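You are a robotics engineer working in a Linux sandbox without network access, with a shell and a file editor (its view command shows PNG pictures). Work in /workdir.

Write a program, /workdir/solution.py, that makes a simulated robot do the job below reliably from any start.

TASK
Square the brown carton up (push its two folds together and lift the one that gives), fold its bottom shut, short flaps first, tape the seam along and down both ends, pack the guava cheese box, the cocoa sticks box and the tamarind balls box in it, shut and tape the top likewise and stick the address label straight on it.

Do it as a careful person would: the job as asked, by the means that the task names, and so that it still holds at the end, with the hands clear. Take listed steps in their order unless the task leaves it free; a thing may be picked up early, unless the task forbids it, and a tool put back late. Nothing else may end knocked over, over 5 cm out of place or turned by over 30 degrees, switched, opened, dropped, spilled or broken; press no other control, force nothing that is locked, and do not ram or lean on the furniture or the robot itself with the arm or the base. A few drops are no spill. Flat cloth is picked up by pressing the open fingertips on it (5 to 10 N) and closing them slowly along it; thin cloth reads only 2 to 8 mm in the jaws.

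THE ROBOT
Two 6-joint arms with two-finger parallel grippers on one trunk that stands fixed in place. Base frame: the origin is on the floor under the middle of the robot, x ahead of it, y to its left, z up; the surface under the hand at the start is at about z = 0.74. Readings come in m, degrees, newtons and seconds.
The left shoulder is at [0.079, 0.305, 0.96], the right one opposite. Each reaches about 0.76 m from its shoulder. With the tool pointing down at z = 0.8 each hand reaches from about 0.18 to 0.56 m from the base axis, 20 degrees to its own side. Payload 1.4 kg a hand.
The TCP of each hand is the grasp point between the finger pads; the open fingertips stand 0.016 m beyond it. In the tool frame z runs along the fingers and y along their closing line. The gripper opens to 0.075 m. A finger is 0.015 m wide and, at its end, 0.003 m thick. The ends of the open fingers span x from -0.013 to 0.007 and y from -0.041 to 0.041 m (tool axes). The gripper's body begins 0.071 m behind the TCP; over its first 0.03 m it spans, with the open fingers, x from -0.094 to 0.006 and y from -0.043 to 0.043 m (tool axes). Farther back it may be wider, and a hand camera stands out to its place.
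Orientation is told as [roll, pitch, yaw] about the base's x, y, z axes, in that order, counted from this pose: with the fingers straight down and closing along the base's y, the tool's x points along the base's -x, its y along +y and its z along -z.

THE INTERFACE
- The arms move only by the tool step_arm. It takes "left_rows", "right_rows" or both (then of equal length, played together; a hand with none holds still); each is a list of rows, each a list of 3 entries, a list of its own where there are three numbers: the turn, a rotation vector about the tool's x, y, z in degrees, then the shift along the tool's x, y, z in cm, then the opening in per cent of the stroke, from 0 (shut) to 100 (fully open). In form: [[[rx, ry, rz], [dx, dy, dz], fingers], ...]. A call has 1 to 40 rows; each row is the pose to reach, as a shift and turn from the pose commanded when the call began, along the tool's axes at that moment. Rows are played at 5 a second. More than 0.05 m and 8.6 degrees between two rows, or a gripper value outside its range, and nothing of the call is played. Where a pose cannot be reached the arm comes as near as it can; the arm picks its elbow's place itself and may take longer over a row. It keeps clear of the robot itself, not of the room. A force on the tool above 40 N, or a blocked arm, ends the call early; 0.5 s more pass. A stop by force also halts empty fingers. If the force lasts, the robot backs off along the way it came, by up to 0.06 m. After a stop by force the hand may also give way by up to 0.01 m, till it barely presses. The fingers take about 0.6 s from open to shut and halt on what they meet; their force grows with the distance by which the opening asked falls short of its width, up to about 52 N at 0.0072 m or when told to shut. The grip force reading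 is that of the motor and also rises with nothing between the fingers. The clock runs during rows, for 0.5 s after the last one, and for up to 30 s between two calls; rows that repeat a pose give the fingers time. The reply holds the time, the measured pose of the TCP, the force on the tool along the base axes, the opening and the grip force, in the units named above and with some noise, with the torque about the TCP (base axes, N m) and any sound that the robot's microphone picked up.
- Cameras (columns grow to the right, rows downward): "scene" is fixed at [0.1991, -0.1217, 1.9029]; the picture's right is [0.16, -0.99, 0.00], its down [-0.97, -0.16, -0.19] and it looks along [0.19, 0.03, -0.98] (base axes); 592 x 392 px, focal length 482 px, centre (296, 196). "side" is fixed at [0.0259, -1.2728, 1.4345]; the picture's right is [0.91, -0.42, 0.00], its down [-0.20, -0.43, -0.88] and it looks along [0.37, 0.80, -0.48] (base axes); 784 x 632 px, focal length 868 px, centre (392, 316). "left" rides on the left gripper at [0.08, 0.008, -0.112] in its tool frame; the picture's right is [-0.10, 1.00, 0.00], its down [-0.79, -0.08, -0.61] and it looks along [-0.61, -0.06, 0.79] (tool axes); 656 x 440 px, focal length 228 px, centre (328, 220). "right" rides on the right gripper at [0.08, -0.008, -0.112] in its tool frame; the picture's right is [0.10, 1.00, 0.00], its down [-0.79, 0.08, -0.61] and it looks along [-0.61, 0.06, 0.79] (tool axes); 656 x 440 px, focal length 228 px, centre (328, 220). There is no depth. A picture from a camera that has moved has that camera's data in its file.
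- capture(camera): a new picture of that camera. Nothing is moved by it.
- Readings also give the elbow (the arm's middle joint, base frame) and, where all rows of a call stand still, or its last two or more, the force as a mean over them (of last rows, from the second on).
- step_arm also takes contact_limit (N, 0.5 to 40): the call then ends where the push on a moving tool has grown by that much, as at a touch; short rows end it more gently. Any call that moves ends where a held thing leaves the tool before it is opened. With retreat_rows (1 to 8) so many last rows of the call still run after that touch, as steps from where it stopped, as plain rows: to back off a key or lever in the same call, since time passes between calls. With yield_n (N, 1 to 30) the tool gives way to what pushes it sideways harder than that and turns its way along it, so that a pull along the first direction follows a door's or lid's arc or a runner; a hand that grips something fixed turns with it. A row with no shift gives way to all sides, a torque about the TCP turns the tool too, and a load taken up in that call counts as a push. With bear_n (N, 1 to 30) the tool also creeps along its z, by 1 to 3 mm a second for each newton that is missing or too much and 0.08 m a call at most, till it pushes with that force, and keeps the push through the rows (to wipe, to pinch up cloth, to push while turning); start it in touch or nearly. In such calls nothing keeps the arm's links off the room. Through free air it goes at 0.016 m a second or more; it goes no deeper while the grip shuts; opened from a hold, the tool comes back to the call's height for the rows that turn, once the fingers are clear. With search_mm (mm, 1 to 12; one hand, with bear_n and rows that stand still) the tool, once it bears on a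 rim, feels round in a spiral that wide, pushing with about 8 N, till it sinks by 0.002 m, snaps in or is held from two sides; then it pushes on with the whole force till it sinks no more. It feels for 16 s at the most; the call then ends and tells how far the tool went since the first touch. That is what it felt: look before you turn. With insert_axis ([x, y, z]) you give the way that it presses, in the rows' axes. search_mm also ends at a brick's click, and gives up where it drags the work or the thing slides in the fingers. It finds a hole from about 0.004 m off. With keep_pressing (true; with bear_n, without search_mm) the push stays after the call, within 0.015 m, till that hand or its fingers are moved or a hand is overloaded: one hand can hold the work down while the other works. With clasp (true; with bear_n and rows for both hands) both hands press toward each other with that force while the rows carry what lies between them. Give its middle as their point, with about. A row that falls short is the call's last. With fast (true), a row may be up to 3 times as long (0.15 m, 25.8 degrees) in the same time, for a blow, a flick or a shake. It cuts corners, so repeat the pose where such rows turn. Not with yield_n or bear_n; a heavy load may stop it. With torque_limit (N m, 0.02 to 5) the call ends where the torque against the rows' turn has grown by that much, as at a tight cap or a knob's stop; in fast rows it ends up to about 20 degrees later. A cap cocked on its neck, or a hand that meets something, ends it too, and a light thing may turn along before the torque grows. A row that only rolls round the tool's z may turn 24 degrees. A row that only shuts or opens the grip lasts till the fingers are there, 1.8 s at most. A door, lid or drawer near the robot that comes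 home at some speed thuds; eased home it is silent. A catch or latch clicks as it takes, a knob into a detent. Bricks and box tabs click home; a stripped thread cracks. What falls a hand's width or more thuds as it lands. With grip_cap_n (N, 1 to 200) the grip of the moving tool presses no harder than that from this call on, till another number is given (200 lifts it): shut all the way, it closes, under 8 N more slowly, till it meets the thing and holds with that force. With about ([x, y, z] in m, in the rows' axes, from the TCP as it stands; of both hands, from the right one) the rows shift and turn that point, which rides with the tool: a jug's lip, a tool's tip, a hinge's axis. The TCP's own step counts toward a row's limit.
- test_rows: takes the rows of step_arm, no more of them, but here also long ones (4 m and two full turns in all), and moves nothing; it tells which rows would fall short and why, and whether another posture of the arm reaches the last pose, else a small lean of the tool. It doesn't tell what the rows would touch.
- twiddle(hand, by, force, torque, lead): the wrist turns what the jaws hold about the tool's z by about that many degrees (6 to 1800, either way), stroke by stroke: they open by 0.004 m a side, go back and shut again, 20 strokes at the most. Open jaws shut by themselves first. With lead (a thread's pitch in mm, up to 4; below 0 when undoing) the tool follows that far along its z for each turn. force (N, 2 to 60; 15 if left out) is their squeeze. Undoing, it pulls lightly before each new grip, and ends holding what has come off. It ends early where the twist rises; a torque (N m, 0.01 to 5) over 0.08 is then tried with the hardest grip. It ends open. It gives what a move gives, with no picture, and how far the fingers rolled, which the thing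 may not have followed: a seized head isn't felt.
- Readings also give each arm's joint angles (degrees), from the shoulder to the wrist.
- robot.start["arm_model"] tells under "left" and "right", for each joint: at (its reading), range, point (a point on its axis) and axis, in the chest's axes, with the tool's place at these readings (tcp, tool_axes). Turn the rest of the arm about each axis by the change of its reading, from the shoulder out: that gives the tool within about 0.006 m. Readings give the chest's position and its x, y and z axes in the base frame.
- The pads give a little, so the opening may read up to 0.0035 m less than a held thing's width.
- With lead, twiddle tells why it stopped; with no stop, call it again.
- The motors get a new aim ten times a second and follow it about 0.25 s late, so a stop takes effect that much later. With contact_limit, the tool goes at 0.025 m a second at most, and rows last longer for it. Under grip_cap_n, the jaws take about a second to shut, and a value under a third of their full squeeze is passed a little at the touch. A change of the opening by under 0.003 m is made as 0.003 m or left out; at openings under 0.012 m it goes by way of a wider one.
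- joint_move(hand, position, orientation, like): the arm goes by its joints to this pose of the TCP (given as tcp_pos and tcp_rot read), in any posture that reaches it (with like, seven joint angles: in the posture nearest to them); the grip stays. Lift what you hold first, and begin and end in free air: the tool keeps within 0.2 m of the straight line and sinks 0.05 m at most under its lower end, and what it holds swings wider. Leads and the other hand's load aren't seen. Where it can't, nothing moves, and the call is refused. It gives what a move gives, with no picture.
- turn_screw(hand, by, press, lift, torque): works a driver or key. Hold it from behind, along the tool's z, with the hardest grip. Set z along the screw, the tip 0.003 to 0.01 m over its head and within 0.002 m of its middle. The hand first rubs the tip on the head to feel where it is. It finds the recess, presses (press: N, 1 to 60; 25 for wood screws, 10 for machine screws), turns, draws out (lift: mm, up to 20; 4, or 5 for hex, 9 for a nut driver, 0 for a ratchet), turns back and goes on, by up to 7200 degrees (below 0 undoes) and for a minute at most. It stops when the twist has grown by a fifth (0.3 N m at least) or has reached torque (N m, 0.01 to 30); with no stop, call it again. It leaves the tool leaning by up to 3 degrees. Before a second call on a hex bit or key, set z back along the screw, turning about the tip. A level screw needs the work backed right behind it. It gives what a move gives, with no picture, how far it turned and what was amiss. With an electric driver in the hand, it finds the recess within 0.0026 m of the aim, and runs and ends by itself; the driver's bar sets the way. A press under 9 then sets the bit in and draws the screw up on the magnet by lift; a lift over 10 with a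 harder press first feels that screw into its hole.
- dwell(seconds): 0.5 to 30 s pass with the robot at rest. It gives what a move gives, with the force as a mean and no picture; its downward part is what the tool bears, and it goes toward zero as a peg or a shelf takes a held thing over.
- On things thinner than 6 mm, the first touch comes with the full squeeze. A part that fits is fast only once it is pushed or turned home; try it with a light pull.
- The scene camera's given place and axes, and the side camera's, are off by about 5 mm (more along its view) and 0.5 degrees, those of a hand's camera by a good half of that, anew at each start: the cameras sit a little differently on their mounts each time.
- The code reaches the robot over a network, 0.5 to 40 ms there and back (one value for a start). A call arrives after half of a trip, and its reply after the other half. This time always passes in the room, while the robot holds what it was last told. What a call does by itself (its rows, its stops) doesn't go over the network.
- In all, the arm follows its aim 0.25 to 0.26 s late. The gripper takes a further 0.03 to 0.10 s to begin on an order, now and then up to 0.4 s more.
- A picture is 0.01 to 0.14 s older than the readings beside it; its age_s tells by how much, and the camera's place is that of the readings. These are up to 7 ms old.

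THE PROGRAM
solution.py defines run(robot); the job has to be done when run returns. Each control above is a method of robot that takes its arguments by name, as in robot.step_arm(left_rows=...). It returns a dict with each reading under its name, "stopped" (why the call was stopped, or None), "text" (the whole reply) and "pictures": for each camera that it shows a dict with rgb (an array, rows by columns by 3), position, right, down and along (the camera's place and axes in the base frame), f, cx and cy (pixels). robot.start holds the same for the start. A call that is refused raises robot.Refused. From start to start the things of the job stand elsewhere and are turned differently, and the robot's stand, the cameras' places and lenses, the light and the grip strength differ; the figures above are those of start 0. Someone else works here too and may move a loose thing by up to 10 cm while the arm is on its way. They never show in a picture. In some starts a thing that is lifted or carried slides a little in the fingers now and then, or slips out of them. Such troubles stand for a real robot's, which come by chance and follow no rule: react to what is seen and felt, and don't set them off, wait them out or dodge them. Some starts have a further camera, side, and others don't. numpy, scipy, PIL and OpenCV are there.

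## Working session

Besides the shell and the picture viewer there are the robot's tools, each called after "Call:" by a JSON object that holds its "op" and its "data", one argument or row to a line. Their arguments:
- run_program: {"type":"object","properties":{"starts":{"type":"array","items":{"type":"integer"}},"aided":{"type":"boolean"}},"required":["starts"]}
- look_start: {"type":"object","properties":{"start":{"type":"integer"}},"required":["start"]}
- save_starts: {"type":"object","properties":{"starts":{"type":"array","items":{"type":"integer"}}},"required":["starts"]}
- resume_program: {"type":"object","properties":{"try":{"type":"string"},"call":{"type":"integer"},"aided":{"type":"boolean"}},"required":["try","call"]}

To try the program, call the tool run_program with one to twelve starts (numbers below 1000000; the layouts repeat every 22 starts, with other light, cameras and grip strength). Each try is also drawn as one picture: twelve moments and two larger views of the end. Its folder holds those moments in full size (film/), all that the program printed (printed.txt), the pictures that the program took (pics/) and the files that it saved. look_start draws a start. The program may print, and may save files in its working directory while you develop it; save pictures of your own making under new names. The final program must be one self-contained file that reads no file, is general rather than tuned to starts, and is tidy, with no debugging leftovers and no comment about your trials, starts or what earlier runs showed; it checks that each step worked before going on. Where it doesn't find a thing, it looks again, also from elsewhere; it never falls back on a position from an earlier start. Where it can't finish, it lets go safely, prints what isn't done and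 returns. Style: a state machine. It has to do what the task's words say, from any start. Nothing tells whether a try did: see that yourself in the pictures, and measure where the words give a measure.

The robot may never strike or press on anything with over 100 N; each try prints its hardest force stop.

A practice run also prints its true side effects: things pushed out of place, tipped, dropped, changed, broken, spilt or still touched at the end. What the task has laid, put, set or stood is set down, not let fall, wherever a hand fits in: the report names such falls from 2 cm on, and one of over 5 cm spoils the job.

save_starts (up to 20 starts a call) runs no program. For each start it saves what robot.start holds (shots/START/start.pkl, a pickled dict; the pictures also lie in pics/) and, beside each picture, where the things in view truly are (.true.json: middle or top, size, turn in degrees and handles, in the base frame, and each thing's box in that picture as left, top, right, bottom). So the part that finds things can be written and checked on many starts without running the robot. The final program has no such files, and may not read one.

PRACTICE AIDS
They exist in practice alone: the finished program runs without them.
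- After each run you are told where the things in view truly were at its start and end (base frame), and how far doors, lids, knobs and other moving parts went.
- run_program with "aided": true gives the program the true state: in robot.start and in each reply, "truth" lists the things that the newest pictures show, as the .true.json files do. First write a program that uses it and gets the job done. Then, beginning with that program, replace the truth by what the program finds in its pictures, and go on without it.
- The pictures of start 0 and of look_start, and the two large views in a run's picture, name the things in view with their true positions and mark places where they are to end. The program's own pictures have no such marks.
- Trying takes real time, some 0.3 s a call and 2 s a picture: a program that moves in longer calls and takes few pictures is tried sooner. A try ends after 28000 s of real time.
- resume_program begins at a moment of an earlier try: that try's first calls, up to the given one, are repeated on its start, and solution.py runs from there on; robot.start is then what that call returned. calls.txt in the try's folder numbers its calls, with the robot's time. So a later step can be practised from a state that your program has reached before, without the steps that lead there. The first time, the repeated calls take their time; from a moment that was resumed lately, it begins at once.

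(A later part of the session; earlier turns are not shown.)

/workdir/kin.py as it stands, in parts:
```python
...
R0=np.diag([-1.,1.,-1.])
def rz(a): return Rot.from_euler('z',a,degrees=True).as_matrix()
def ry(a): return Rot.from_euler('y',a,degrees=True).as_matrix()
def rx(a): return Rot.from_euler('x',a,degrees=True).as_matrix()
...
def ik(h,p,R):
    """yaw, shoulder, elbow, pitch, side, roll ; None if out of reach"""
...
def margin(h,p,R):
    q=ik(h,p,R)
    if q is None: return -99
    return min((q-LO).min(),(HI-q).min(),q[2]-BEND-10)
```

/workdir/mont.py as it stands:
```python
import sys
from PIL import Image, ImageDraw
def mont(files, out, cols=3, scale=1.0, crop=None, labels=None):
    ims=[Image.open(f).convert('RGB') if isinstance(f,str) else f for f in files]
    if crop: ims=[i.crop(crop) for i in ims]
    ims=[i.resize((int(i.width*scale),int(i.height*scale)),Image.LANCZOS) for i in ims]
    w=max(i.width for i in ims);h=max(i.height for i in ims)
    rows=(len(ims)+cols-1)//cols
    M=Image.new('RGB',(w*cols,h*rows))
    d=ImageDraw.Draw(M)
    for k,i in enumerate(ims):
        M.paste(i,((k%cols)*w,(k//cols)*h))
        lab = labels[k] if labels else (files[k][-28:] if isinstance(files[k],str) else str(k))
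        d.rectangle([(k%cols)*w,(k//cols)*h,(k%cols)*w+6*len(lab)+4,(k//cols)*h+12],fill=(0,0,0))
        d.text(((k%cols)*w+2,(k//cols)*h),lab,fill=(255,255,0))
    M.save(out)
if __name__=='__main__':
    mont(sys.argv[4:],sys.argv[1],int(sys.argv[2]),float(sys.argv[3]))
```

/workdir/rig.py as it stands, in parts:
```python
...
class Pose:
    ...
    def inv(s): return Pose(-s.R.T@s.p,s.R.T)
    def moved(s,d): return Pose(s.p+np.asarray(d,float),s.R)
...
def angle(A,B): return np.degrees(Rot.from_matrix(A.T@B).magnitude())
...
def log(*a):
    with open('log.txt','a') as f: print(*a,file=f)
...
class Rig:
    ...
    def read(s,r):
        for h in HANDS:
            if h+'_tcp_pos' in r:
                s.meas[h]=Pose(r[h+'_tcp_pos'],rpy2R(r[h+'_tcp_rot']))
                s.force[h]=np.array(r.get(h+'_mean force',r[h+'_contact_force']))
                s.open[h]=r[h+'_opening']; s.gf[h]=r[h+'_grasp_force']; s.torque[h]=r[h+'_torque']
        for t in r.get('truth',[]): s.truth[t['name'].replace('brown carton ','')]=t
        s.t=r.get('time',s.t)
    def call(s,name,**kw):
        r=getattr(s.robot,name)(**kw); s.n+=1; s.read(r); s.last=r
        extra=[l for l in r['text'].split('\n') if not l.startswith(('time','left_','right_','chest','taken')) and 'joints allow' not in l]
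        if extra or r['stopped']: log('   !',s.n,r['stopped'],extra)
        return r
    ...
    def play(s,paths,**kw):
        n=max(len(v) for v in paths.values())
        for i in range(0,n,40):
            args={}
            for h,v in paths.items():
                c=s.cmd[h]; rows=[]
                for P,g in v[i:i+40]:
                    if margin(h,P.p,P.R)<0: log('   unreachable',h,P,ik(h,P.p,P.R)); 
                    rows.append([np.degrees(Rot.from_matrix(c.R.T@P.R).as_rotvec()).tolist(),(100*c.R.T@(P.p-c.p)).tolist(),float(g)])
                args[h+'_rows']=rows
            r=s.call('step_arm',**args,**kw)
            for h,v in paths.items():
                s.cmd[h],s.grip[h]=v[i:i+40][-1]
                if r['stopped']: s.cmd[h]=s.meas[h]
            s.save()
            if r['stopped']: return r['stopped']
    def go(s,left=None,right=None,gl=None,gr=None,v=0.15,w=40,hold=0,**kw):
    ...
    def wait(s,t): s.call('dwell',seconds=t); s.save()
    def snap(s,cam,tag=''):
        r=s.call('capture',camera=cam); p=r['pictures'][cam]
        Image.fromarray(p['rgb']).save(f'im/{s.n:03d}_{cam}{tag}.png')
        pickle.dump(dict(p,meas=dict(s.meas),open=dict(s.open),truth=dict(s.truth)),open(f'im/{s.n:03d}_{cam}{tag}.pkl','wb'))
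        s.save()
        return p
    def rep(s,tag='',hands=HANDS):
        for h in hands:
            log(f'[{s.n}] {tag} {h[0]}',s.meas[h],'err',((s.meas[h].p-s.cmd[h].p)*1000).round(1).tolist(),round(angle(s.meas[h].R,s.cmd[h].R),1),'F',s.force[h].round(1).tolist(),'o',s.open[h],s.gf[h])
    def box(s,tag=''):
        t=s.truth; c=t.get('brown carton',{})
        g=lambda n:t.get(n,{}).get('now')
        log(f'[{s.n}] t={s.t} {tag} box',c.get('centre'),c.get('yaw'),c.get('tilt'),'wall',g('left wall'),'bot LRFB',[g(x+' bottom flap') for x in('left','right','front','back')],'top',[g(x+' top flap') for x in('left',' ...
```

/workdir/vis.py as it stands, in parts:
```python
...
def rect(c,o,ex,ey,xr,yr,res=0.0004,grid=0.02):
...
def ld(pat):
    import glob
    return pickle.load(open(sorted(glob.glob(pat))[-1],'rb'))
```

View /workdir/tmp/a.png

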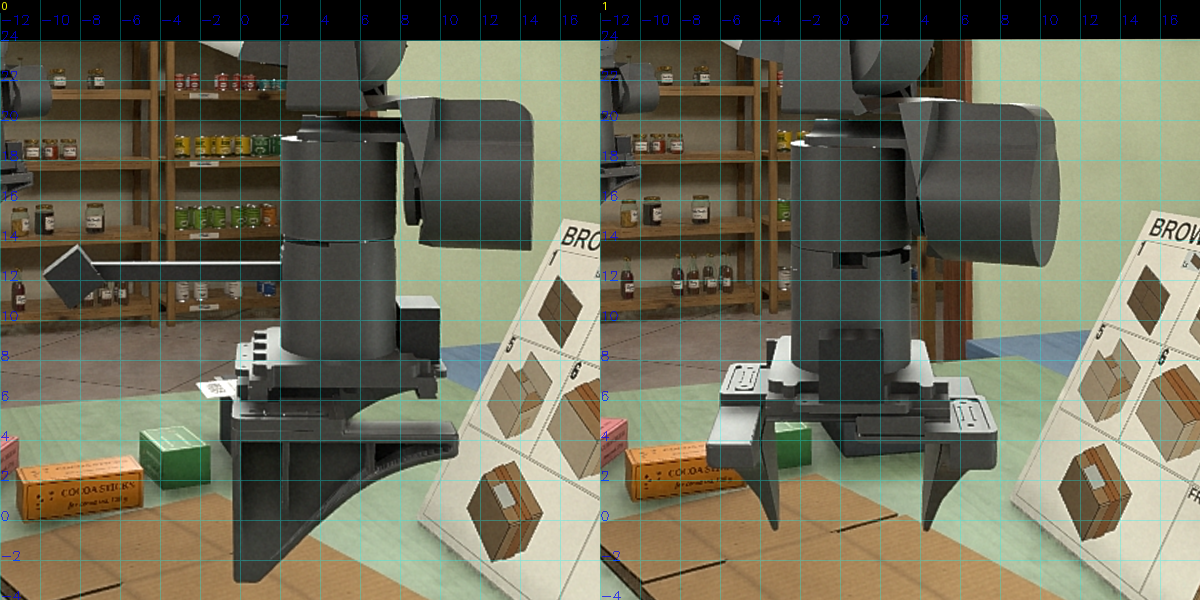

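View /workdir/tmp/b.png

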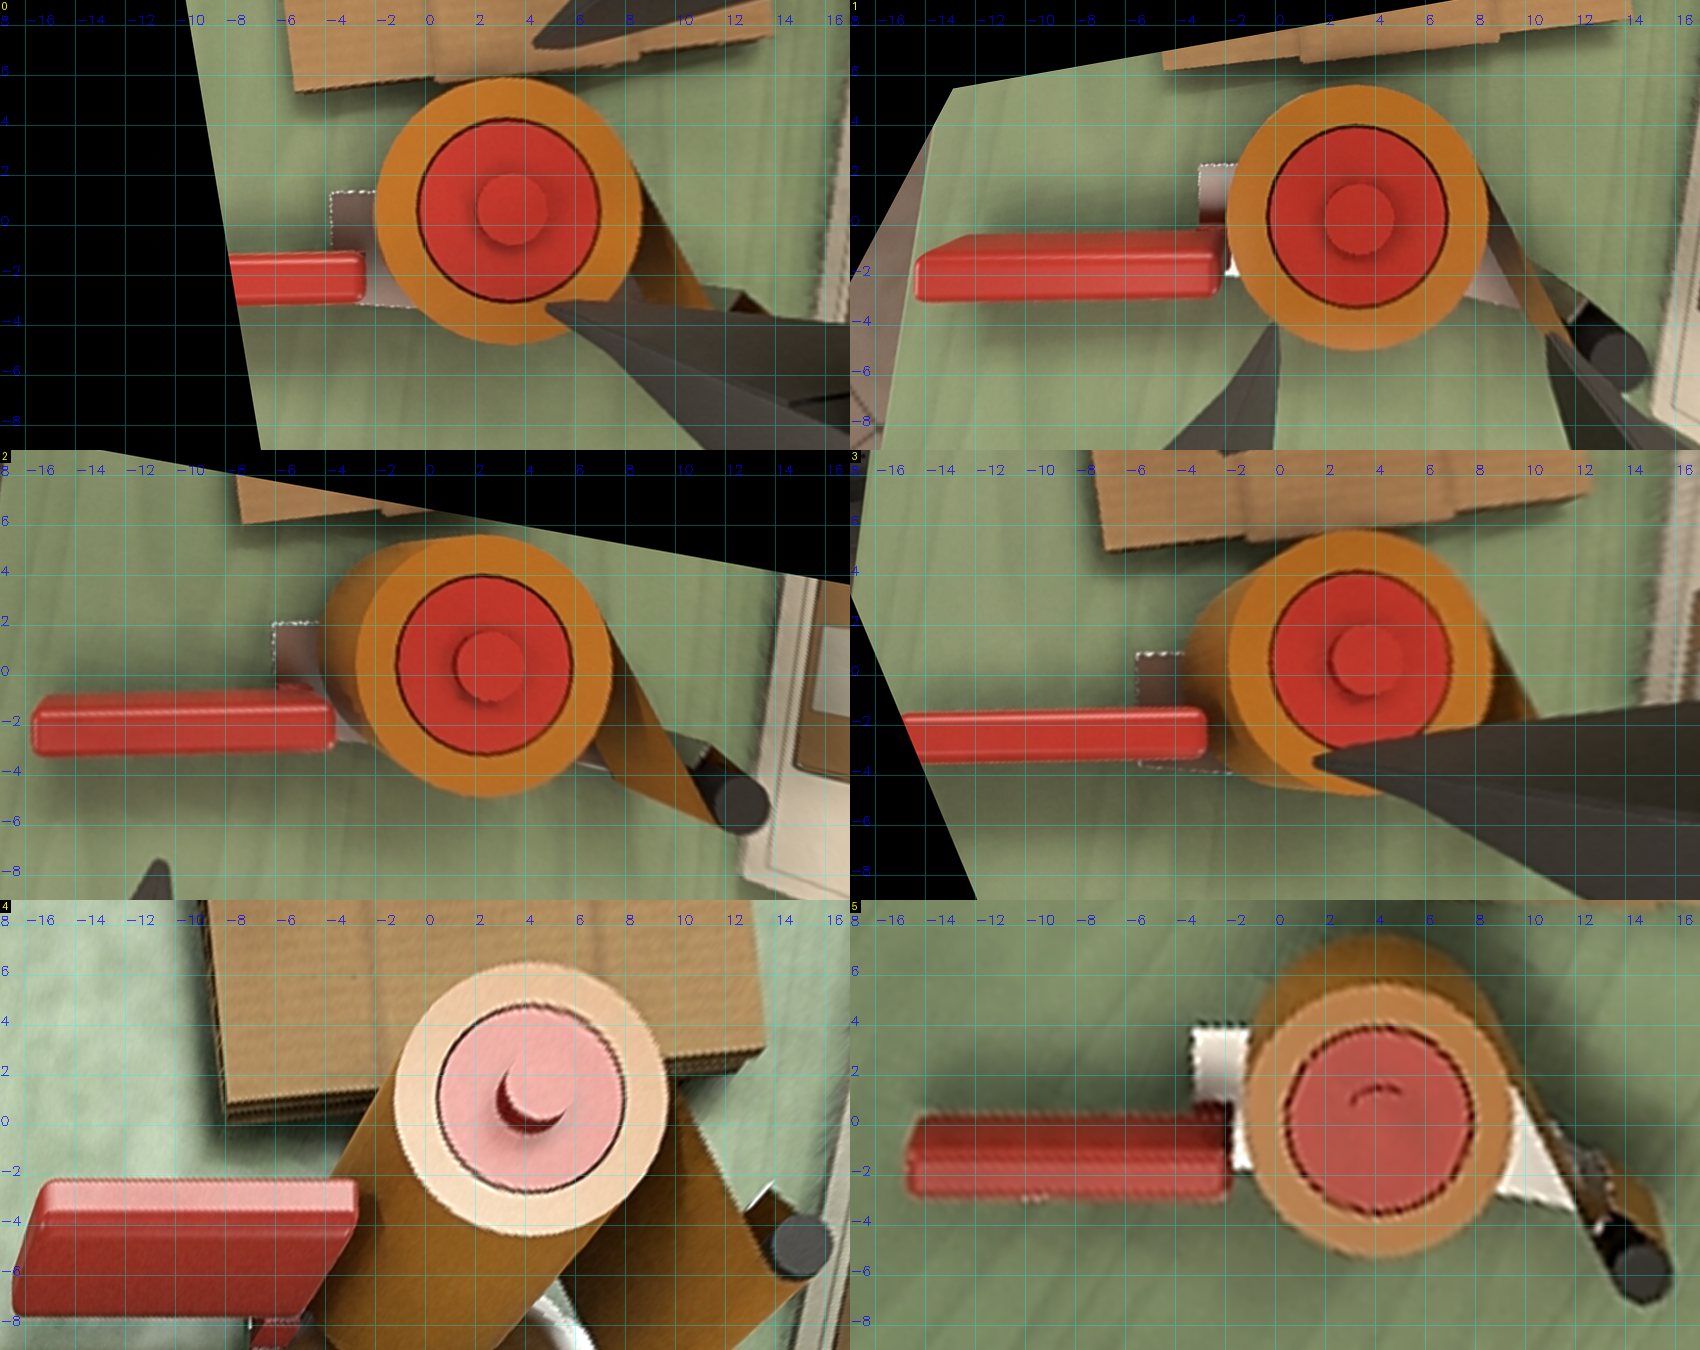

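```bash
cd /workdir; python3 - <<'EOF'
from vis import *
ims=[]
for s in range(22):
    d=ld(f'shots/{s}/start.pkl')['pictures']
    ims.append(rect(d['scene'],[0,0,0.745],[0,-1,0],[1,0,0],(-0.45,0.75),(0.05,0.9),0.0028,0.1))
mont(ims,'tmp/a.png',4)
EOF
```

```text
(no output)
```

View /workdir/tmp/a.png

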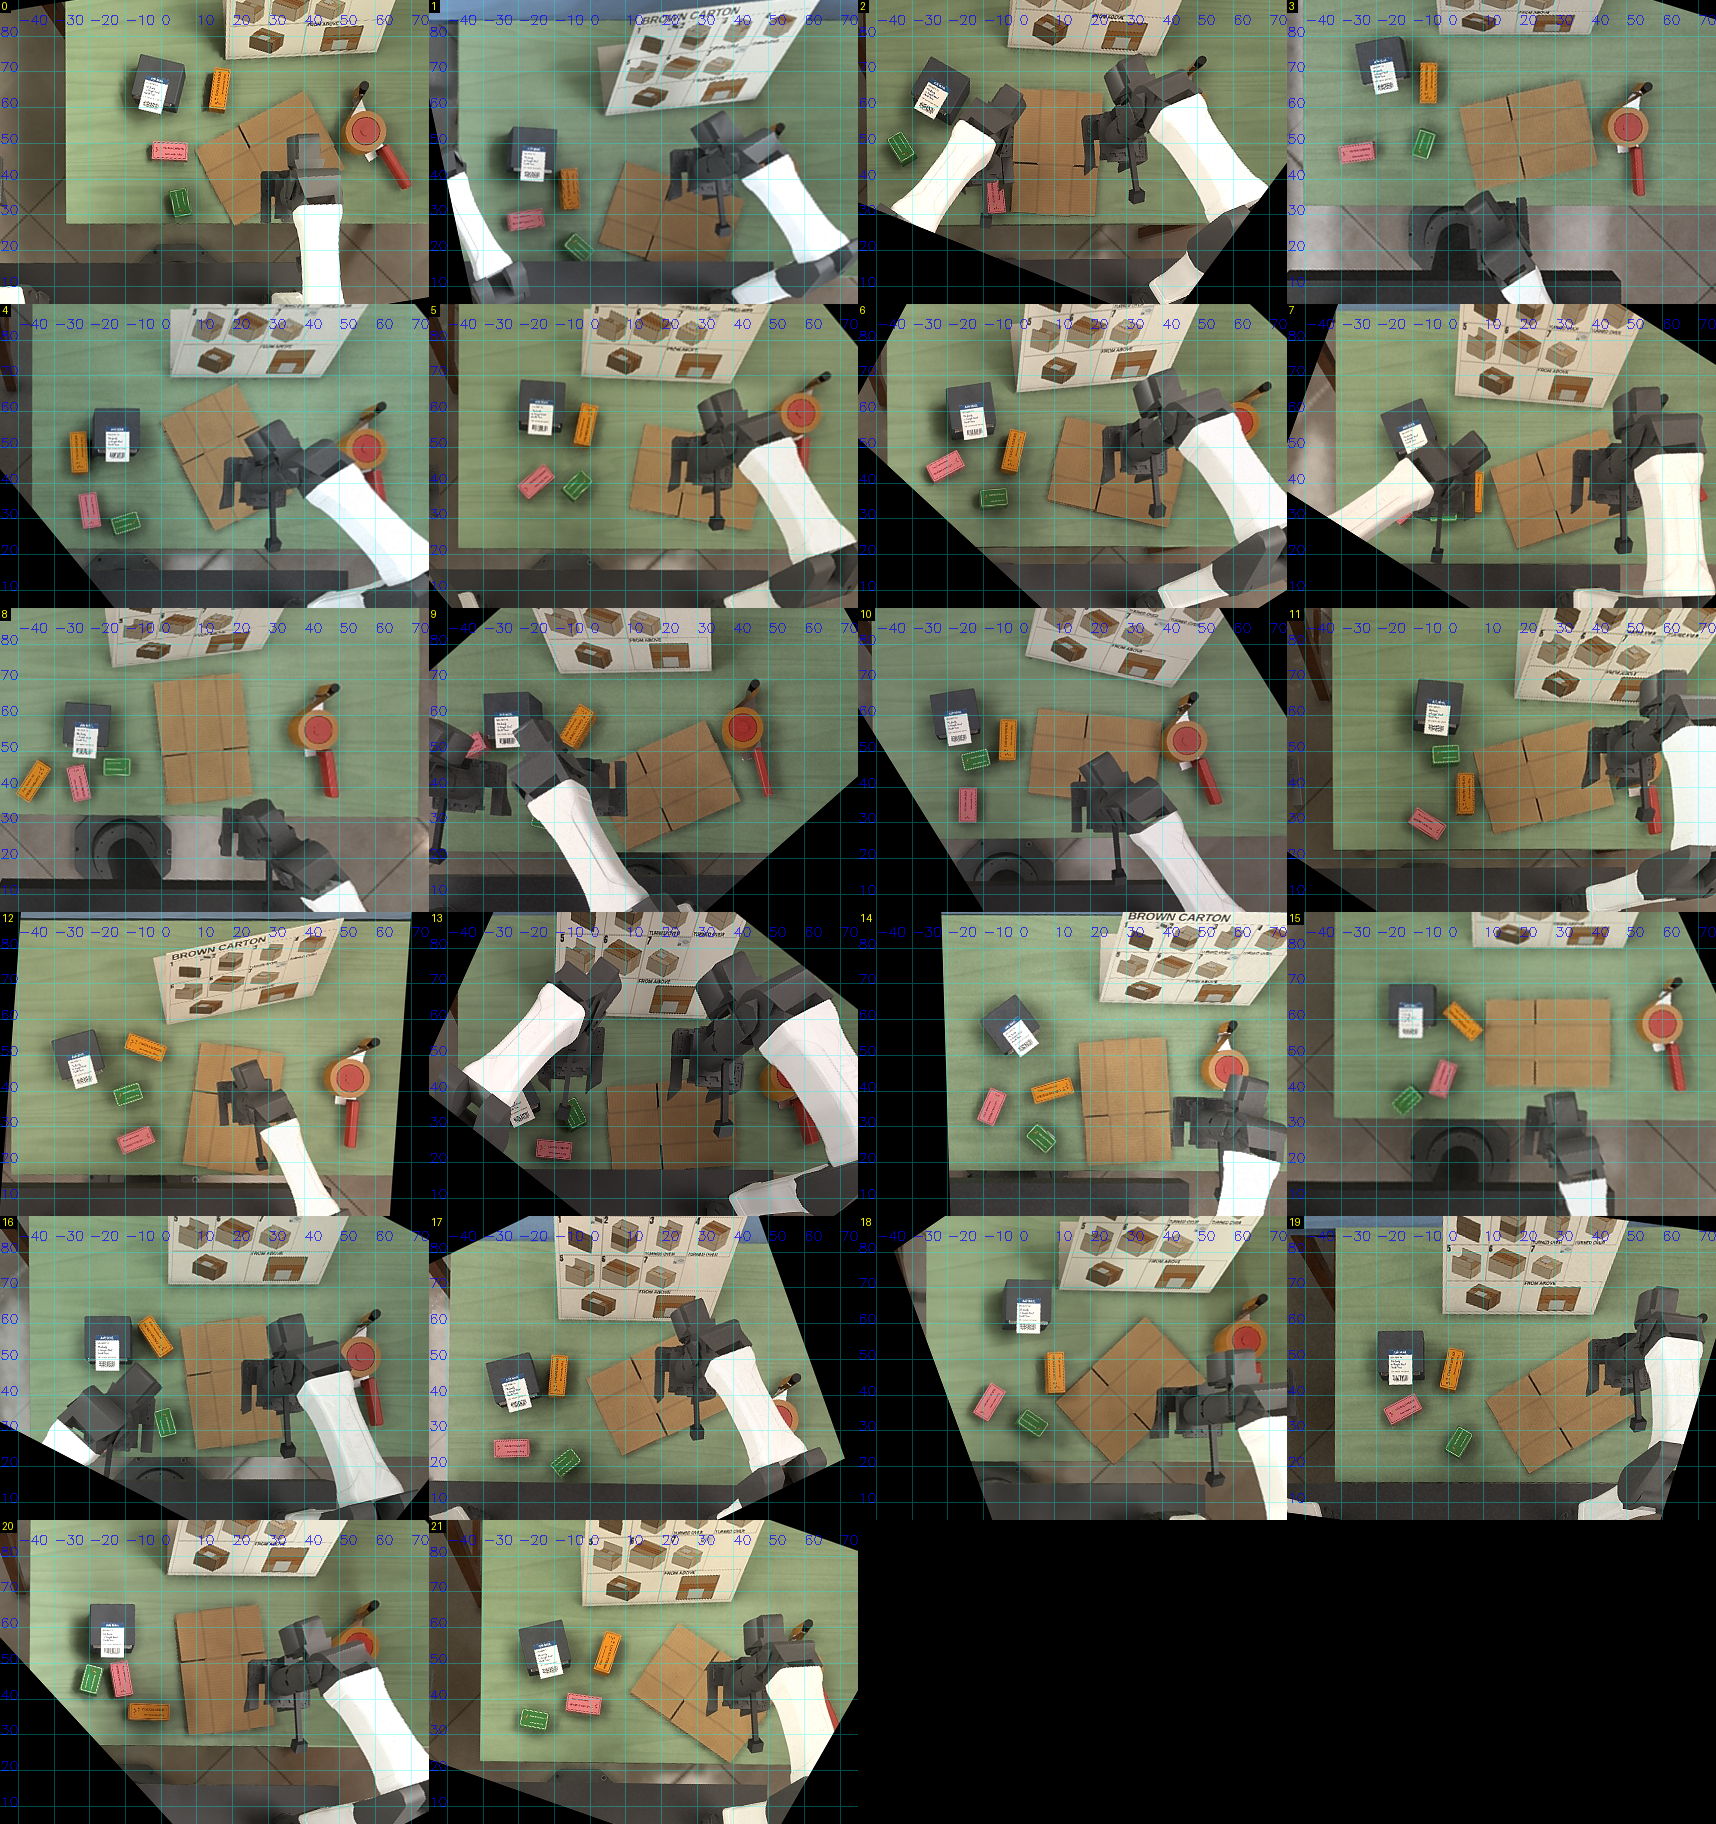

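```bash
cd /workdir; cat >> rig.py <<'EOF'
TZ=0.74
def tip(p,R,off=(0,0,0.016)): return Pose(np.asarray(p,float)-R@np.asarray(off,float),R)
def boxpose(g):
    c=g.truth['brown carton']; return Pose([c['centre'][0],c['centre'][1],TZ],rz(c['yaw']))
EOF
cat > exp.py <<'EOF'
from rig import *
def run(robot):
    g=Rig(robot)
    B=boxpose(g); g.box()
    c=B@[0.07,0,0.012]
    yaw=-66
    g.go(right=tip(c+[0,0,0.05],rz(yaw+90)@R0),left=Pose([0.3,0.25,0.95],R0))
    for dz in (0.005,0,-0.005,-0.01,-0.015):
        g.go(right=tip(c+[0,0,dz],rz(yaw+90)@R0),v=0.05,hold=2); g.rep(str(dz),['right']); g.box()
    g.go(right=tip([0.38,-0.15,c[2]-0.015],rz(0)@R0),v=0.05,w=15);g.rep('',['right']); g.box()
    g.go(right=g.cmd['right'].moved([0,0,0.08]))
    g.snap('scene');g.box()
    B=boxpose(g)
    # left blade
    def LR(t): return B.R@ry(-t)@rz(90)@R0
    def RR(t): return B.R@ry(t)@rz(90)@R0
    g.go(left=tip(B@[-0.125,0,0.08],LR(10)),right=tip(B@[0.27,0,0.08],RR(35)),gl=0,gr=0)
    g.go(left=tip(B@[-0.115,0,-0.002],LR(10)),right=tip(B@[0.265,0,-0.001],RR(35)),v=0.05); g.rep(); g.snap('side');g.box()
    g.go(right=tip(B@[0.235,0,0.0],RR(35)),v=0.02); g.rep(); g.snap('side');g.box()
    for a in (10,20,35,50,65,80,90,100):
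        r=0.13
        g.go(left=tip(B@[-0.115,0,-0.002],LR(max(10,a-55))),right=tip(B@[0.098+r*np.cos(np.radians(a)),0,r*np.sin(np.radians(a))],RR(35)),v=0.04); g.rep(str(a)); g.box(); 
        if a in(20,50,90,100): g.snap('side');g.box()
    g.go(right=g.cmd['right'].moved(B.R@[0.10,0,0.02]),v=0.05); g.snap('side');g.box()
    g.wait(10);g.snap('side');g.box()
EOF
```

```text
(no output)
```

Call:
{"op": "run_program", "data": {
  "starts": [9],
  "aided": true
}}

```text
start 9: the program ran to its end; ended at 48 s after 30 calls; force stops 1, the hardest at 48 N; side effects: parcel tamarind is still touched; picture: runs/005_start9/film.png
truly, at the start (base frame, m): brown carton middle [0.376, -0.155, 0.742], turned -66.0 degrees; guava cheese box middle [0.503, 0.315, 0.756], turned -63.0 degrees; brown carton inside top [0.335, -0.173, 0.813], turned -66.0 degrees; cocoa sticks box middle [0.562, 0.018, 0.758], turned 149.0 degrees; tamarind balls box middle [0.306, 0.098, 0.759], turned -104.0 degrees; address label middle [0.537, 0.18, 0.815], turned -87.0 degrees; brown carton left bottom flap middle [0.286, -0.157, 0.748], turned to 0.0 degrees (shut 90.0, open 0.0); brown carton left wall middle [0.362, -0.123, 0.748], turned to 2.0 degrees (shut 90.0, open 0.0); brown carton front bottom flap middle [0.297, -0.19, 0.742], turned to 0.0 degrees (shut 90.0, open 0.0); brown carton left top flap middle [0.437, -0.089, 0.748], turned to 0.0 degrees (shut 90.0, open 0.0); brown carton front top flap middle [0.455, -0.12, 0.742], turned to 0.0 degrees (shut 90.0, open 0.0); brown carton back bottom flap middle [0.354, -0.318, 0.751], turned to 0.0 degrees (shut 90.0, open 0.0); brown carton back wall middle [0.433, -0.283, 0.751], turned to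 178.0 degrees (shut 90.0, open 0.0); label feeder middle [0.574, 0.182, 0.777], turned -87.0 degrees; brown carton right bottom flap middle [0.372, -0.349, 0.744], turned to -0.0 degrees (shut 90.0, open 0.0); brown carton back top flap middle [0.512, -0.248, 0.751], turned to 0.0 degrees (shut 90.0, open 0.0)
truly, at the end (base frame, m): brown carton middle [0.382, -0.098, 0.742], turned -59.0 degrees; guava cheese box middle [0.503, 0.315, 0.756], turned -63.0 degrees; brown carton inside top [0.344, -0.121, 0.813], turned -59.0 degrees; cocoa sticks box middle [0.562, 0.018, 0.758], turned 149.0 degrees; tamarind balls box middle [0.31, 0.089, 0.759], turned -104.0 degrees; address label middle [0.537, 0.18, 0.815], turned -87.0 degrees; brown carton left wall middle [0.364, -0.068, 0.748], turned to 2.0 degrees (shut 90.0, open 0.0); brown carton left bottom flap middle [0.294, -0.11, 0.748], turned to 0.1 degrees (shut 90.0, open 0.0); brown carton left top flap middle [0.435, -0.025, 0.748], turned to 0.1 degrees (shut 90.0, open 0.0); brown carton front bottom flap middle [0.308, -0.142, 0.742], turned to 0.0 degrees (shut 90.0, open 0.0); brown carton front top flap middle [0.456, -0.053, 0.742], turned to 0.0 degrees (shut 90.0, open 0.0); brown carton back bottom flap middle [0.381, -0.262, 0.75], turned to 0.3 degrees (shut 90.0, open 0.0); brown carton right bottom flap middle [0.402, -0.29, 0.744], turned to -0.0 degrees (shut 90.0, open 0.0); brown carton back wall middle [0.455, -0.217, 0.751], turned to 178.0 degrees (shut 90.0, open 0.0); brown carton right wall middle [0.473, -0.248, 0.744], turned to 2.0 degrees (shut 90.0, open 0.0); brown carton right top flap middle [0.543, -0.205, 0.744], turned to 0.1 degrees (shut 90.0, open 0.0)
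truly, parts that move: brown carton left bottom flap turns from 90 (shut) to 0 (open) degrees: 0 at the start, 0 to 0.1 on the way, 0.1 at the end; brown carton left wall turns from 90 (shut) to 0 (open) degrees: 2 at the start, 2 to 2 on the way, 2 at the end; brown carton front bottom flap turns from 90 (shut) to 0 (open) degrees: 0 at the start, 0 to 0.1 on the way, 0 at the end; brown carton left top flap turns from 90 (shut) to 0 (open) degrees: 0 at the start, 0 to 0.1 on the way, 0.1 at the end; brown carton front top flap turns from 90 (shut) to 0 (open) degrees: 0 at the start, 0 to 0.1 on the way, 0 at the end; brown carton back bottom flap turns from 90 (shut) to 0 (open) degrees: 0 at the start, 0 to 0.3 on the way, 0.3 at the end; brown carton back wall turns from 90 (shut) to 0 (open) degrees: 178 at the start, 178 to 178 on the way, 178 at the end; brown carton right bottom flap turns from 90 (shut) to 0 (open) degrees: -0 at the start, -0 to -0 on the way, -0 at the end
```

```bash
cd /workdir; cut -c1-170 runs/005*/log.txt | head -50; python3 mont.py tmp/a.png 3 0.65 $(ls runs/005*/im/*side.png | head -3)
```

```text
[0] t=0.0  box [0.376, -0.155, 0.742] -66.0 0 wall 2.0 bot LRFB [0.0, -0.0, 0.0, 0.0] top [0.0, None, 0.0, 0.0]
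[2] 0.005 r [0.4049, -0.2205, 0.7751] [0.1, 0.0, 23.6] err [0.4, -1.6, 2.1] 0.4 F [-1.2, 0.3, 2.2] o 0.0751 0.0
[2] t=4.3  box [0.376, -0.155, 0.742] -66.0 0 wall 2.0 bot LRFB [0.0, -0.0, 0.0, 0.0] top [0.0, -0.0, 0.0, 0.0]
[3] 0 r [0.4044, -0.2194, 0.7694] [0.1, 0.0, 23.7] err [-0.1, -0.5, 1.4] 0.3 F [0.1, -0.0, 2.3] o 0.0751 0.0
[3] t=5.4  box [0.376, -0.155, 0.742] -66.0 0 wall 2.0 bot LRFB [0.0, -0.0, 0.0, 0.0] top [0.0, -0.0, 0.0, 0.0]
[4] -0.005 r [0.4039, -0.2193, 0.7686] [0.1, 0.0, 23.8] err [-0.6, -0.4, 5.6] 0.2 F [0.8, -0.4, 10.9] o 0.0749 0.0
[4] t=6.5  box [0.376, -0.155, 0.742] -66.0 0 wall 2.0 bot LRFB [0.0, -0.0, 0.0, 0.0] top [0.0, -0.0, 0.0, 0.0]
[5] -0.01 r [0.4036, -0.2195, 0.7676] [0.4, 0.4, 23.8] err [-0.9, -0.6, 9.6] 0.6 F [-0.9, -1.1, 20.3] o 0.0749 0.1
[5] t=7.6  box [0.376, -0.155, 0.742] -66.0 0 wall 2.0 bot LRFB [0.0, -0.0, 0.0, 0.0] top [0.0, -0.0, 0.0, 0.0]
[6] -0.015 r [0.4024, -0.2197, 0.7663] [0.7, 1.0, 23.8] err [-2.1, -0.8, 13.3] 1.2 F [1.2, -1.2, 26.6] o 0.0747 0.1
[6] t=8.8  box [0.376, -0.155, 0.742] -66.0 0 wall 2.0 bot LRFB [0.0, -0.0, 0.0, 0.0] top [0.0, -0.0, 0.0, 0.0]
[7]  r [0.375, -0.1875, 0.7684] [-9.2, 1.7, 4.6] err [-5.0, -37.5, 15.4] 10.5 F [4.6, -13.0, 33.2] o 0.0734 0.0
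[7] t=10.9  box [0.367, -0.125, 0.742] -68.0 0 wall 2.0 bot LRFB [0.0, -0.0, 0.0, 0.0] top [0.0, -0.0, 0.1, 0.0]
[9] t=12.0  box [0.363, -0.107, 0.742] -70.0 0 wall 2.0 bot LRFB [0.0, -0.0, 0.0, 0.0] top [0.0, -0.0, 0.1, 0.0]
   unreachable right [0.4585, -0.3693, 0.8331] [35.0, 0.0, 20.0] [-16.94943228  71.52395758  33.62827636  97.67407471  27.28281355
 -42.55912997]
   ! 10 None ['right hand out of reach, approached as far as the arm can: row 9 (row 9: joint 4 at its end (1 is at the shoulder); short by 0.016 m and 3.0 degrees)']
   unreachable right [0.4583, -0.3688, 0.8241] [35.0, 0.0, 20.0] [-16.89788323  71.5332374   35.65355434  95.61499948  27.30280126
 -42.50566129]
   unreachable right [0.4581, -0.3683, 0.8151] [35.0, 0.0, 20.0] [-16.84626445  71.71394525  37.34068144  93.7225885   27.32279563
 -42.45210099]
   unreachable right [0.4579, -0.3678, 0.8061] [35.0, 0.0, 20.0] [-16.79457588  72.03291392  38.75633687  91.96332962  27.34279656
 -42.39844893]
   unreachable right [0.4577, -0.3673, 0.7971] [35.0, 0.0, 20.0] [-16.74281745  72.46880218  39.94296166  90.31612291  27.36280398
 -42.34470496]
   unreachable right [0.4575, -0.3667, 0.7881] [35.0, 0.0, 20.0] [-16.69098913  73.00700333  40.92918142  88.76694937  27.38281778
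 -42.29086895]
[11]  l [0.3228, 0.0055, 0.7565] [-9.7, 0.1, 19.7] err [0.1, 1.8, 2.7] 0.4 F [-3.9, 5.6, 10.0] o 0.0 42.2
[11]  r [0.4521, -0.354, 0.759] [32.4, 0.4, 18.6] err [-4.7, 10.6, 6.9] 3.0 F [-2.6, 1.1, 8.7] o 0.0 42.2
[12] t=16.8  box [0.363, -0.107, 0.742] -70.0 0 wall 2.0 bot LRFB [0.0, -0.0, 0.0, 0.0] top [0.0, -0.0, 0.1, 0.0]
[13]  l [0.3228, 0.0056, 0.7565] [-9.7, 0.1, 19.7] err [0.1, 1.9, 2.7] 0.4 F [-2.7, 4.6, 8.6] o 0.0 42.4
[13]  r [0.4472, -0.3472, 0.7565] [27.1, 0.2, 20.8] err [0.7, -10.7, 3.4] 7.9 F [7.0, -14.4, 18.6] o 0.0 42.2
[14] t=19.2  box [0.363, -0.107, 0.742] -70.0 0 wall 2.0 bot LRFB [0.0, -0.0, 0.0, 0.0] top [0.0, -0.0, 0.1, 0.0]
[15] 10 l [0.3226, 0.0059, 0.7566] [-9.6, 0.2, 19.7] err [-0.1, 2.2, 2.8] 0.5 F [-1.7, 4.3, 7.5] o 0.0 41.5
[15] 10 r [0.4477, -0.3319, 0.7652] [27.7, -1.4, 20.6] err [4.3, -3.9, -10.5] 7.4 F [8.4, -7.6, -1.9] o 0.0 41.9
[15] t=20.8  box [0.36, -0.1, 0.743] -69.0 1 wall 2.0 bot LRFB [0.0, -0.0, 0.1, 0.0] top [0.0, -0.0, 0.1, 0.0]
[16] 20 l [0.3225, 0.0059, 0.7566] [-9.6, 0.2, 19.8] err [-0.2, 2.2, 2.8] 0.5 F [-2.4, 4.6, 8.8] o 0.0 41.7
[16] 20 r [0.4506, -0.3293, 0.7837] [26.6, -2.4, 21.1] err [9.2, -6.8, -13.9] 8.8 F [3.3, -7.8, -2.0] o 0.0 42.2
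[16] t=21.9  box [0.362, -0.099, 0.749] -69.0 4 wall 2.0 bot LRFB [0.0, -0.0, 0.1, 0.0] top [0.0, -0.0, 0.1, 0.0]
[17] t=21.9  box [0.362, -0.099, 0.749] -69.0 4 wall 2.0 bot LRFB [0.0, -0.0, 0.1, 0.0] top [0.0, -0.0, 0.1, 0.0]
[18] 35 l [0.3226, 0.0062, 0.7565] [-9.4, 0.3, 20.3] err [-0.1, 2.5, 2.7] 0.7 F [1.3, 2.0, 9.3] o 0.0 42.0
[18] 35 r [0.4539, -0.3226, 0.8099] [23.6, -3.5, 22.0] err [17.8, -14.8, -17.8] 12.0 F [7.2, -11.9, -0.2] o 0.0 42.9
[18] t=23.7  box [0.363, -0.098, 0.757] -68.0 8 wall 2.0 bot LRFB [0.0, -0.0, 0.1, 0.0] top [0.0, -0.0, 0.1, 0.0]
[19] 50 l [0.3218, 0.0074, 0.7564] [-9.0, 0.5, 20.5] err [-0.9, 3.7, 2.6] 1.2 F [-0.5, 5.1, 9.8] o 0.0 41.4
[19] 50 r [0.4541, -0.3135, 0.8317] [19.2, -4.4, 23.4] err [25.9, -27.3, -21.0] 16.6 F [9.7, -18.7, 1.8] o 0.0 42.1
[19] t=25.2  box [0.363, -0.095, 0.764] -67.0 12 wall 2.0 bot LRFB [0.0, -0.0, 0.1, 0.0] top [0.0, -0.0, 0.1, 0.0]
[20] t=25.2  box [0.363, -0.095, 0.764] -67.0 12 wall 2.0 bot LRFB [0.0, -0.0, 0.1, 0.0] top [0.0, -0.0, 0.1, 0.0]
[21] 65 l [0.32, 0.0107, 0.7566] [-8.1, 0.7, 20.7] err [-2.7, 7.0, 2.8] 2.1 F [0.6, 5.6, 11.7] o 0.0 41.9
[21] 65 r [0.4595, -0.2997, 0.8453] [13.9, -6.5, 25.2] err [41.1, -40.4, -25.6] 22.4 F [12.8, -23.7, 4.6] o 0.0 42.4
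[21] t=27.0  box [0.365, -0.089, 0.768] -65.0 15 wall 2.0 bot LRFB [0.0, -0.0, 0.1, 0.0] top [0.0, -0.0, 0.1, 0.0]
```

View /workdir/tmp/a.png

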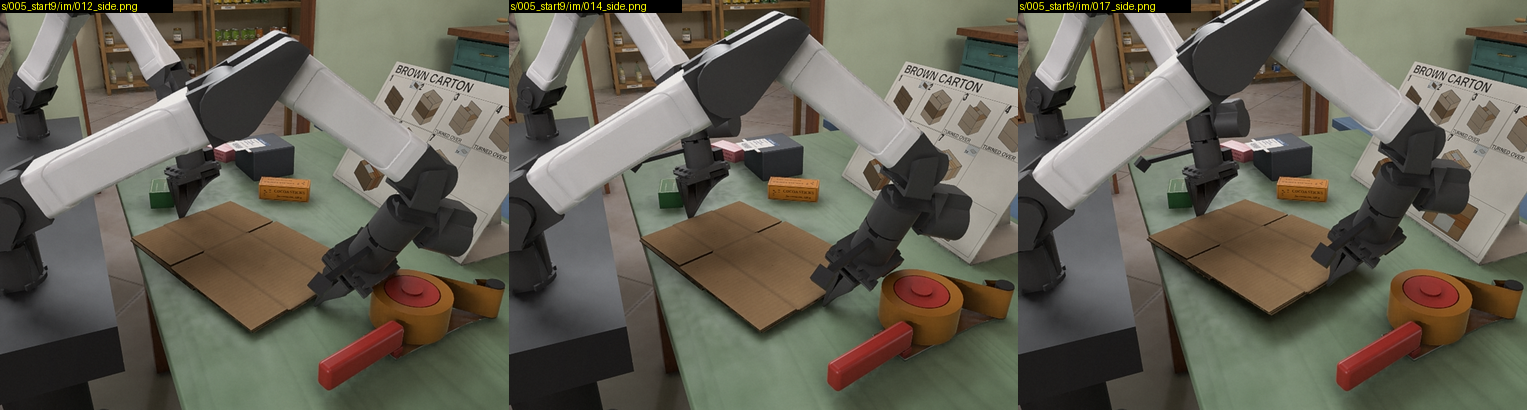

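```bash
cd /workdir; python3 - <<'EOF'
import re
s=open('rig.py').read()
s=s.replace("""                    if margin(h,P.p,P.R)<0: log('   unreachable',h,P,ik(h,P.p,P.R)); \n""","")
s=s.replace("""            r=s.call('step_arm',**args,**kw)
""","""            r=s.call('step_arm',**args,**kw)
            if not r['stopped'] and 'out of reach' in r['text']: r['stopped']='reach'
""")
open('rig.py','w').write(s)
EOF
cat > exp.py <<'EOF'
from rig import *
def run(robot):
    g=Rig(robot)
    def st(tag):
        t=g.truth;B=boxpose(g)
        log(tag,'wall',t['left wall']['now'],'tilt',t['brown carton']['tilt'],'Fl',(B.R.T@g.force['left']).round(0),'Fr',(B.R.T@g.force['right']).round(0),'tipR',(B.inv()@(g.meas['right']@[0,0,0.016])).round(3),'defl',round(angle(g.meas['right'].R,g.cmd['right'].R)))
        return t['left wall']['now']
    for lt,rt,zr in ((45,0,0.003),(10,0,0.003),(45,15,0.003),(45,15,0.009)):
        B=boxpose(g); log('config',lt,rt,zr)
        def LR(t): return B.R@ry(-t)@rz(90)@R0
        def RR(t): return B.R@ry(t)@rx(15)@rz(90)@R0
        g.go(left=tip(B@[-0.125,0,0.08],LR(lt)),right=tip(B@[0.27,0,0.08],RR(rt)),gl=0,gr=0)
        g.go(left=tip(B@[-0.118,0,-0.002],LR(lt)),right=tip(B@[0.262,0,zr],RR(rt)),v=0.05)
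        ok=False
        for x,z in ((0.235,0),(0.225,0),(0.215,0),(0.2,0),(0.185,0),(0.185,0.01),(0.18,0.02),(0.17,0.04)):
            g.go(right=tip(B@[x,0,zr+z],RR(rt)),v=0.03)
            if st(f'{x} {z}')>8: ok=True;break
        g.snap('side')
        if ok: break
        g.go(right=[tip(B@[0.2,0,0.005],RR(rt)),tip(B@[0.262,0,0.005],RR(rt))],v=0.05)
        g.go(left=tip(B@[-0.135,0,0.08],LR(lt)),right=tip(B@[0.27,0,0.08],RR(rt)))
    if not ok: return
    for a in (50,65,80,90,100):
        r=0.13
        g.go(right=tip(B@[0.098+r*np.cos(np.radians(a)),0,r*np.sin(np.radians(a))],RR(15)),v=0.04); st(str(a))
    g.snap('side')
    g.go(right=g.cmd['right'].moved(B.R@[0.10,0,0.02]),v=0.05); g.snap('side');g.box()
    g.wait(10);g.snap('side');g.box()
EOF
```

```text
(no output)
```

Call:
{"op": "run_program", "data": {
  "starts": [17],
  "aided": true
}}

```text
start 17: the program ran to its end; ended at 70 s after 52 calls; force stops 1, the hardest at 48 N; side effects: none; picture: runs/006_start17/film.png
truly, at the start (base frame, m): brown carton middle [0.389, -0.111, 0.742], turned -64.0 degrees; guava cheese box middle [0.254, 0.234, 0.756], turned -88.0 degrees; brown carton inside top [0.349, -0.131, 0.813], turned -64.0 degrees; cocoa sticks box middle [0.453, 0.109, 0.758], turned -4.0 degrees; tamarind balls box middle [0.217, 0.085, 0.759], turned 129.0 degrees; address label middle [0.396, 0.215, 0.815], turned -75.0 degrees; brown carton front bottom flap middle [0.311, -0.149, 0.742], turned to 0.0 degrees (shut 90.0, open 0.0); brown carton left bottom flap middle [0.3, -0.116, 0.748], turned to 0.0 degrees (shut 90.0, open 0.0); brown carton left wall middle [0.374, -0.08, 0.748], turned to 2.0 degrees (shut 90.0, open 0.0); brown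 carton back bottom flap middle [0.372, -0.275, 0.751], turned to 0.0 degrees (shut 90.0, open 0.0); brown carton back wall middle [0.45, -0.237, 0.751], turned to 178.0 degrees (shut 90.0, open 0.0); brown carton right bottom flap middle [0.391, -0.305, 0.744], turned to -0.0 degrees (shut 90.0, open 0.0); brown carton front top flap middle [0.467, -0.074, 0.742], turned to 0.0 degrees (shut 90.0, open 0.0); brown carton right wall middle [0.465, -0.269, 0.744], turned to 2.0 degrees (shut 90.0, open 0.0); brown carton left top flap middle [0.448, -0.044, 0.748], turned to 0.0 degrees (shut 90.0, open 0.0); brown carton back top flap middle [0.528, -0.2, 0.751], turned to 0.0 degrees (shut 90.0, open 0.0)
truly, at the end (base frame, m): brown carton middle [0.388, -0.066, 0.742], turned -70.0 degrees; guava cheese box middle [0.254, 0.234, 0.756], turned -88.0 degrees; brown carton inside top [0.346, -0.08, 0.814], turned -70.0 degrees; cocoa sticks box middle [0.465, 0.149, 0.758], turned 15.0 degrees; tamarind balls box middle [0.216, 0.089, 0.759], turned 128.0 degrees; address label middle [0.396, 0.215, 0.815], turned -75.0 degrees; brown carton right wall middle [0.447, -0.231, 0.744], turned to 2.0 degrees (shut 90.0, open 0.0); brown carton back wall middle [0.435, -0.197, 0.751], turned to 178.0 degrees (shut 90.0, open 0.0); brown carton right bottom flap middle [0.369, -0.258, 0.744], turned to 0.0 degrees (shut 90.0, open 0.0); brown carton right top flap middle [0.525, -0.203, 0.744], turned to 0.0 degrees (shut 90.0, open 0.0); brown carton back bottom flap middle [0.354, -0.226, 0.751], turned to 0.0 degrees (shut 90.0, open 0.0); brown carton back top flap middle [0.517, -0.169, 0.751], turned to 0.0 degrees (shut 90.0, open 0.0); label feeder middle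 [0.432, 0.225, 0.777], turned -75.0 degrees; brown carton left wall middle [0.377, -0.032, 0.748], turned to 2.0 degrees (shut 90.0, open 0.0); brown carton left bottom flap middle [0.299, -0.06, 0.748], turned to -0.0 degrees (shut 90.0, open 0.0); brown carton left top flap middle [0.454, -0.005, 0.748], turned to 0.3 degrees (shut 90.0, open 0.0)
truly, parts that move: brown carton front bottom flap turns from 90 (shut) to 0 (open) degrees: 0 at the start, 0 to 0 on the way, 0 at the end; brown carton left bottom flap turns from 90 (shut) to 0 (open) degrees: 0 at the start, 0 to 0 on the way, -0 at the end; brown carton left wall turns from 90 (shut) to 0 (open) degrees: 2 at the start, 2 to 2.1 on the way, 2 at the end; brown carton back bottom flap turns from 90 (shut) to 0 (open) degrees: 0 at the start, 0 to 0 on the way, 0 at the end; brown carton back wall turns from 90 (shut) to 0 (open) degrees: 178 at the start, 178 to 178 on the way, 178 at the end; brown carton right bottom flap turns from 90 (shut) to 0 (open) degrees: -0 at the start, -0 to -0 on the way, 0 at the end; brown carton front top flap turns from 90 (shut) to 0 (open) degrees: 0 at the start, 0 to 0.1 on the way, 0.1 at the end; brown carton right wall turns from 90 (shut) to 0 (open) degrees: 2 at the start, 2 to 2.1 on the way, 2 at the end
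```

```bash
cd /workdir; cut -c1-200 runs/006*/log.txt | head -60
```

```text
config 45 0 0.003
0.235 0 wall 2.0 tilt 0 Fl [-2.  0.  3.] Fr [ 4.  5. -1.] tipR [ 0.247 -0.     0.002] defl 1
0.225 0 wall 2.0 tilt 0 Fl [-1.  1.  2.] Fr [ 4.  6. -2.] tipR [0.248 0.001 0.002] defl 0
0.215 0 wall 2.0 tilt 0 Fl [-1.  1.  3.] Fr [ 2.  1. -2.] tipR [0.248 0.003 0.002] defl 1
0.2 0 wall 2.0 tilt 0 Fl [-2.  0.  2.] Fr [ 5.  4. -1.] tipR [0.247 0.002 0.002] defl 1
0.185 0 wall 2.0 tilt 0 Fl [-2.  0.  3.] Fr [ 2.  4. -2.] tipR [0.247 0.    0.002] defl 1
0.185 0.01 wall 2.0 tilt 0 Fl [-2. -1.  2.] Fr [ 1.  1. -3.] tipR [ 0.245 -0.001  0.011] defl 0
0.18 0.02 wall 2.0 tilt 0 Fl [-1. -1.  2.] Fr [ 2.  3. -2.] tipR [0.242 0.    0.022] defl 0
0.17 0.04 wall 2.0 tilt 0 Fl [-1.  0.  2.] Fr [ 1.  3. -2.] tipR [ 0.231 -0.     0.042] defl 0
config 10 0 0.003
0.235 0 wall 2.0 tilt 0 Fl [-0.  1.  2.] Fr [ 4.  5. -2.] tipR [0.247 0.001 0.002] defl 1
0.225 0 wall 2.0 tilt 0 Fl [-1.  0.  2.] Fr [ 7.  5. -2.] tipR [0.246 0.003 0.003] defl 3
0.215 0 wall 2.0 tilt 0 Fl [-3. -0.  3.] Fr [ 8.  5. -4.] tipR [0.246 0.002 0.003] defl 4
0.2 0 wall 2.0 tilt 0 Fl [-3.  1.  4.] Fr [10.  3. -1.] tipR [0.245 0.003 0.005] defl 6
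0.185 0 wall 2.0 tilt 0 Fl [-4.  1.  5.] Fr [15.  2. -2.] tipR [0.244 0.002 0.006] defl 10
0.185 0.01 wall 2.1 tilt 2 Fl [-4.  1.  4.] Fr [13. -1. -3.] tipR [0.243 0.002 0.015] defl 10
0.18 0.02 wall 2.1 tilt 4 Fl [-4.  1.  4.] Fr [16. -2. -3.] tipR [0.242 0.002 0.026] defl 11
0.17 0.04 wall 2.1 tilt 7 Fl [-3.  0.  5.] Fr [18. -1.  0.] tipR [0.24  0.002 0.048] defl 12
config 45 15 0.003
0.235 0 wall 2.0 tilt 0 Fl [-1. -0.  3.] Fr [ 3.  4. -1.] tipR [ 0.245 -0.001  0.002] defl 0
0.225 0 wall 2.0 tilt 0 Fl [-2. -1.  1.] Fr [5. 3. 0.] tipR [ 0.244 -0.001  0.001] defl 2
0.215 0 wall 2.0 tilt 0 Fl [-0.  1.  3.] Fr [7. 3. 1.] tipR [0.244 0.003 0.001] defl 3
0.2 0 wall 2.0 tilt 0 Fl [-1.  1.  2.] Fr [10.  4.  0.] tipR [0.243 0.005 0.001] defl 4
0.185 0 wall 2.0 tilt 0 Fl [-1.  1.  2.] Fr [14.  1.  6.] tipR [0.241 0.005 0.001] defl 7
0.185 0.01 wall 2.0 tilt 1 Fl [-2. -0.  2.] Fr [11.  2. -3.] tipR [0.241 0.004 0.007] defl 7
0.18 0.02 wall 2.0 tilt 2 Fl [-0. -0.  1.] Fr [12.  1. -3.] tipR [0.241 0.003 0.017] defl 8
0.17 0.04 wall 2.0 tilt 5 Fl [-1.  1.  2.] Fr [14. -3. -2.] tipR [0.239 0.005 0.036] defl 10
config 45 15 0.009
   ! 41 stopped in row 8 (left hand): the force on the tool passed its limit at 48 N (the readings are from after the stop); the commanded pose is now the measured one ['stops so far: 1, the hardest a
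   ! 42 None ['stops so far: 1, the hardest at 48 N']
0.235 0 wall 2.0 tilt 0 Fl [-1. -1.  2.] Fr [1. 1. 1.] tipR [0.236 0.    0.012] defl 0
   ! 43 None ['stops so far: 1, the hardest at 48 N']
0.225 0 wall 2.0 tilt 2 Fl [-1. -2.  2.] Fr [ 3.  4. -2.] tipR [ 0.227 -0.001  0.009] defl 0
   ! 44 None ['stops so far: 1, the hardest at 48 N']
0.215 0 wall 2.0 tilt 2 Fl [-1. -1.  2.] Fr [ 3.  5. -2.] tipR [0.217 0.003 0.009] defl 1
   ! 45 None ['stops so far: 1, the hardest at 48 N']
0.2 0 wall 2.0 tilt 2 Fl [-1. -1.  2.] Fr [ 2.  5. -1.] tipR [0.206 0.002 0.01 ] defl 1
   ! 46 None ['stops so far: 1, the hardest at 48 N']
0.185 0 wall 2.0 tilt 2 Fl [-1. -1.  0.] Fr [3. 4. 1.] tipR [0.196 0.005 0.01 ] defl 2
   ! 47 None ['stops so far: 1, the hardest at 48 N']
0.185 0.01 wall 2.0 tilt 0 Fl [-2. -2.  1.] Fr [ 1. -1. -4.] tipR [0.192 0.004 0.018] defl 1
   ! 48 None ['stops so far: 1, the hardest at 48 N']
0.18 0.02 wall 2.0 tilt 0 Fl [-2. -2.  2.] Fr [ 2. -0. -2.] tipR [0.186 0.004 0.028] defl 1
   ! 49 None ['stops so far: 1, the hardest at 48 N']
0.17 0.04 wall 2.0 tilt 0 Fl [-1. -1.  1.] Fr [ 0. -0. -2.] tipR [0.175 0.003 0.048] defl 0
   ! 51 None ['stops so far: 1, the hardest at 48 N']
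   ! 52 None ['stops so far: 1, the hardest at 48 N']
```

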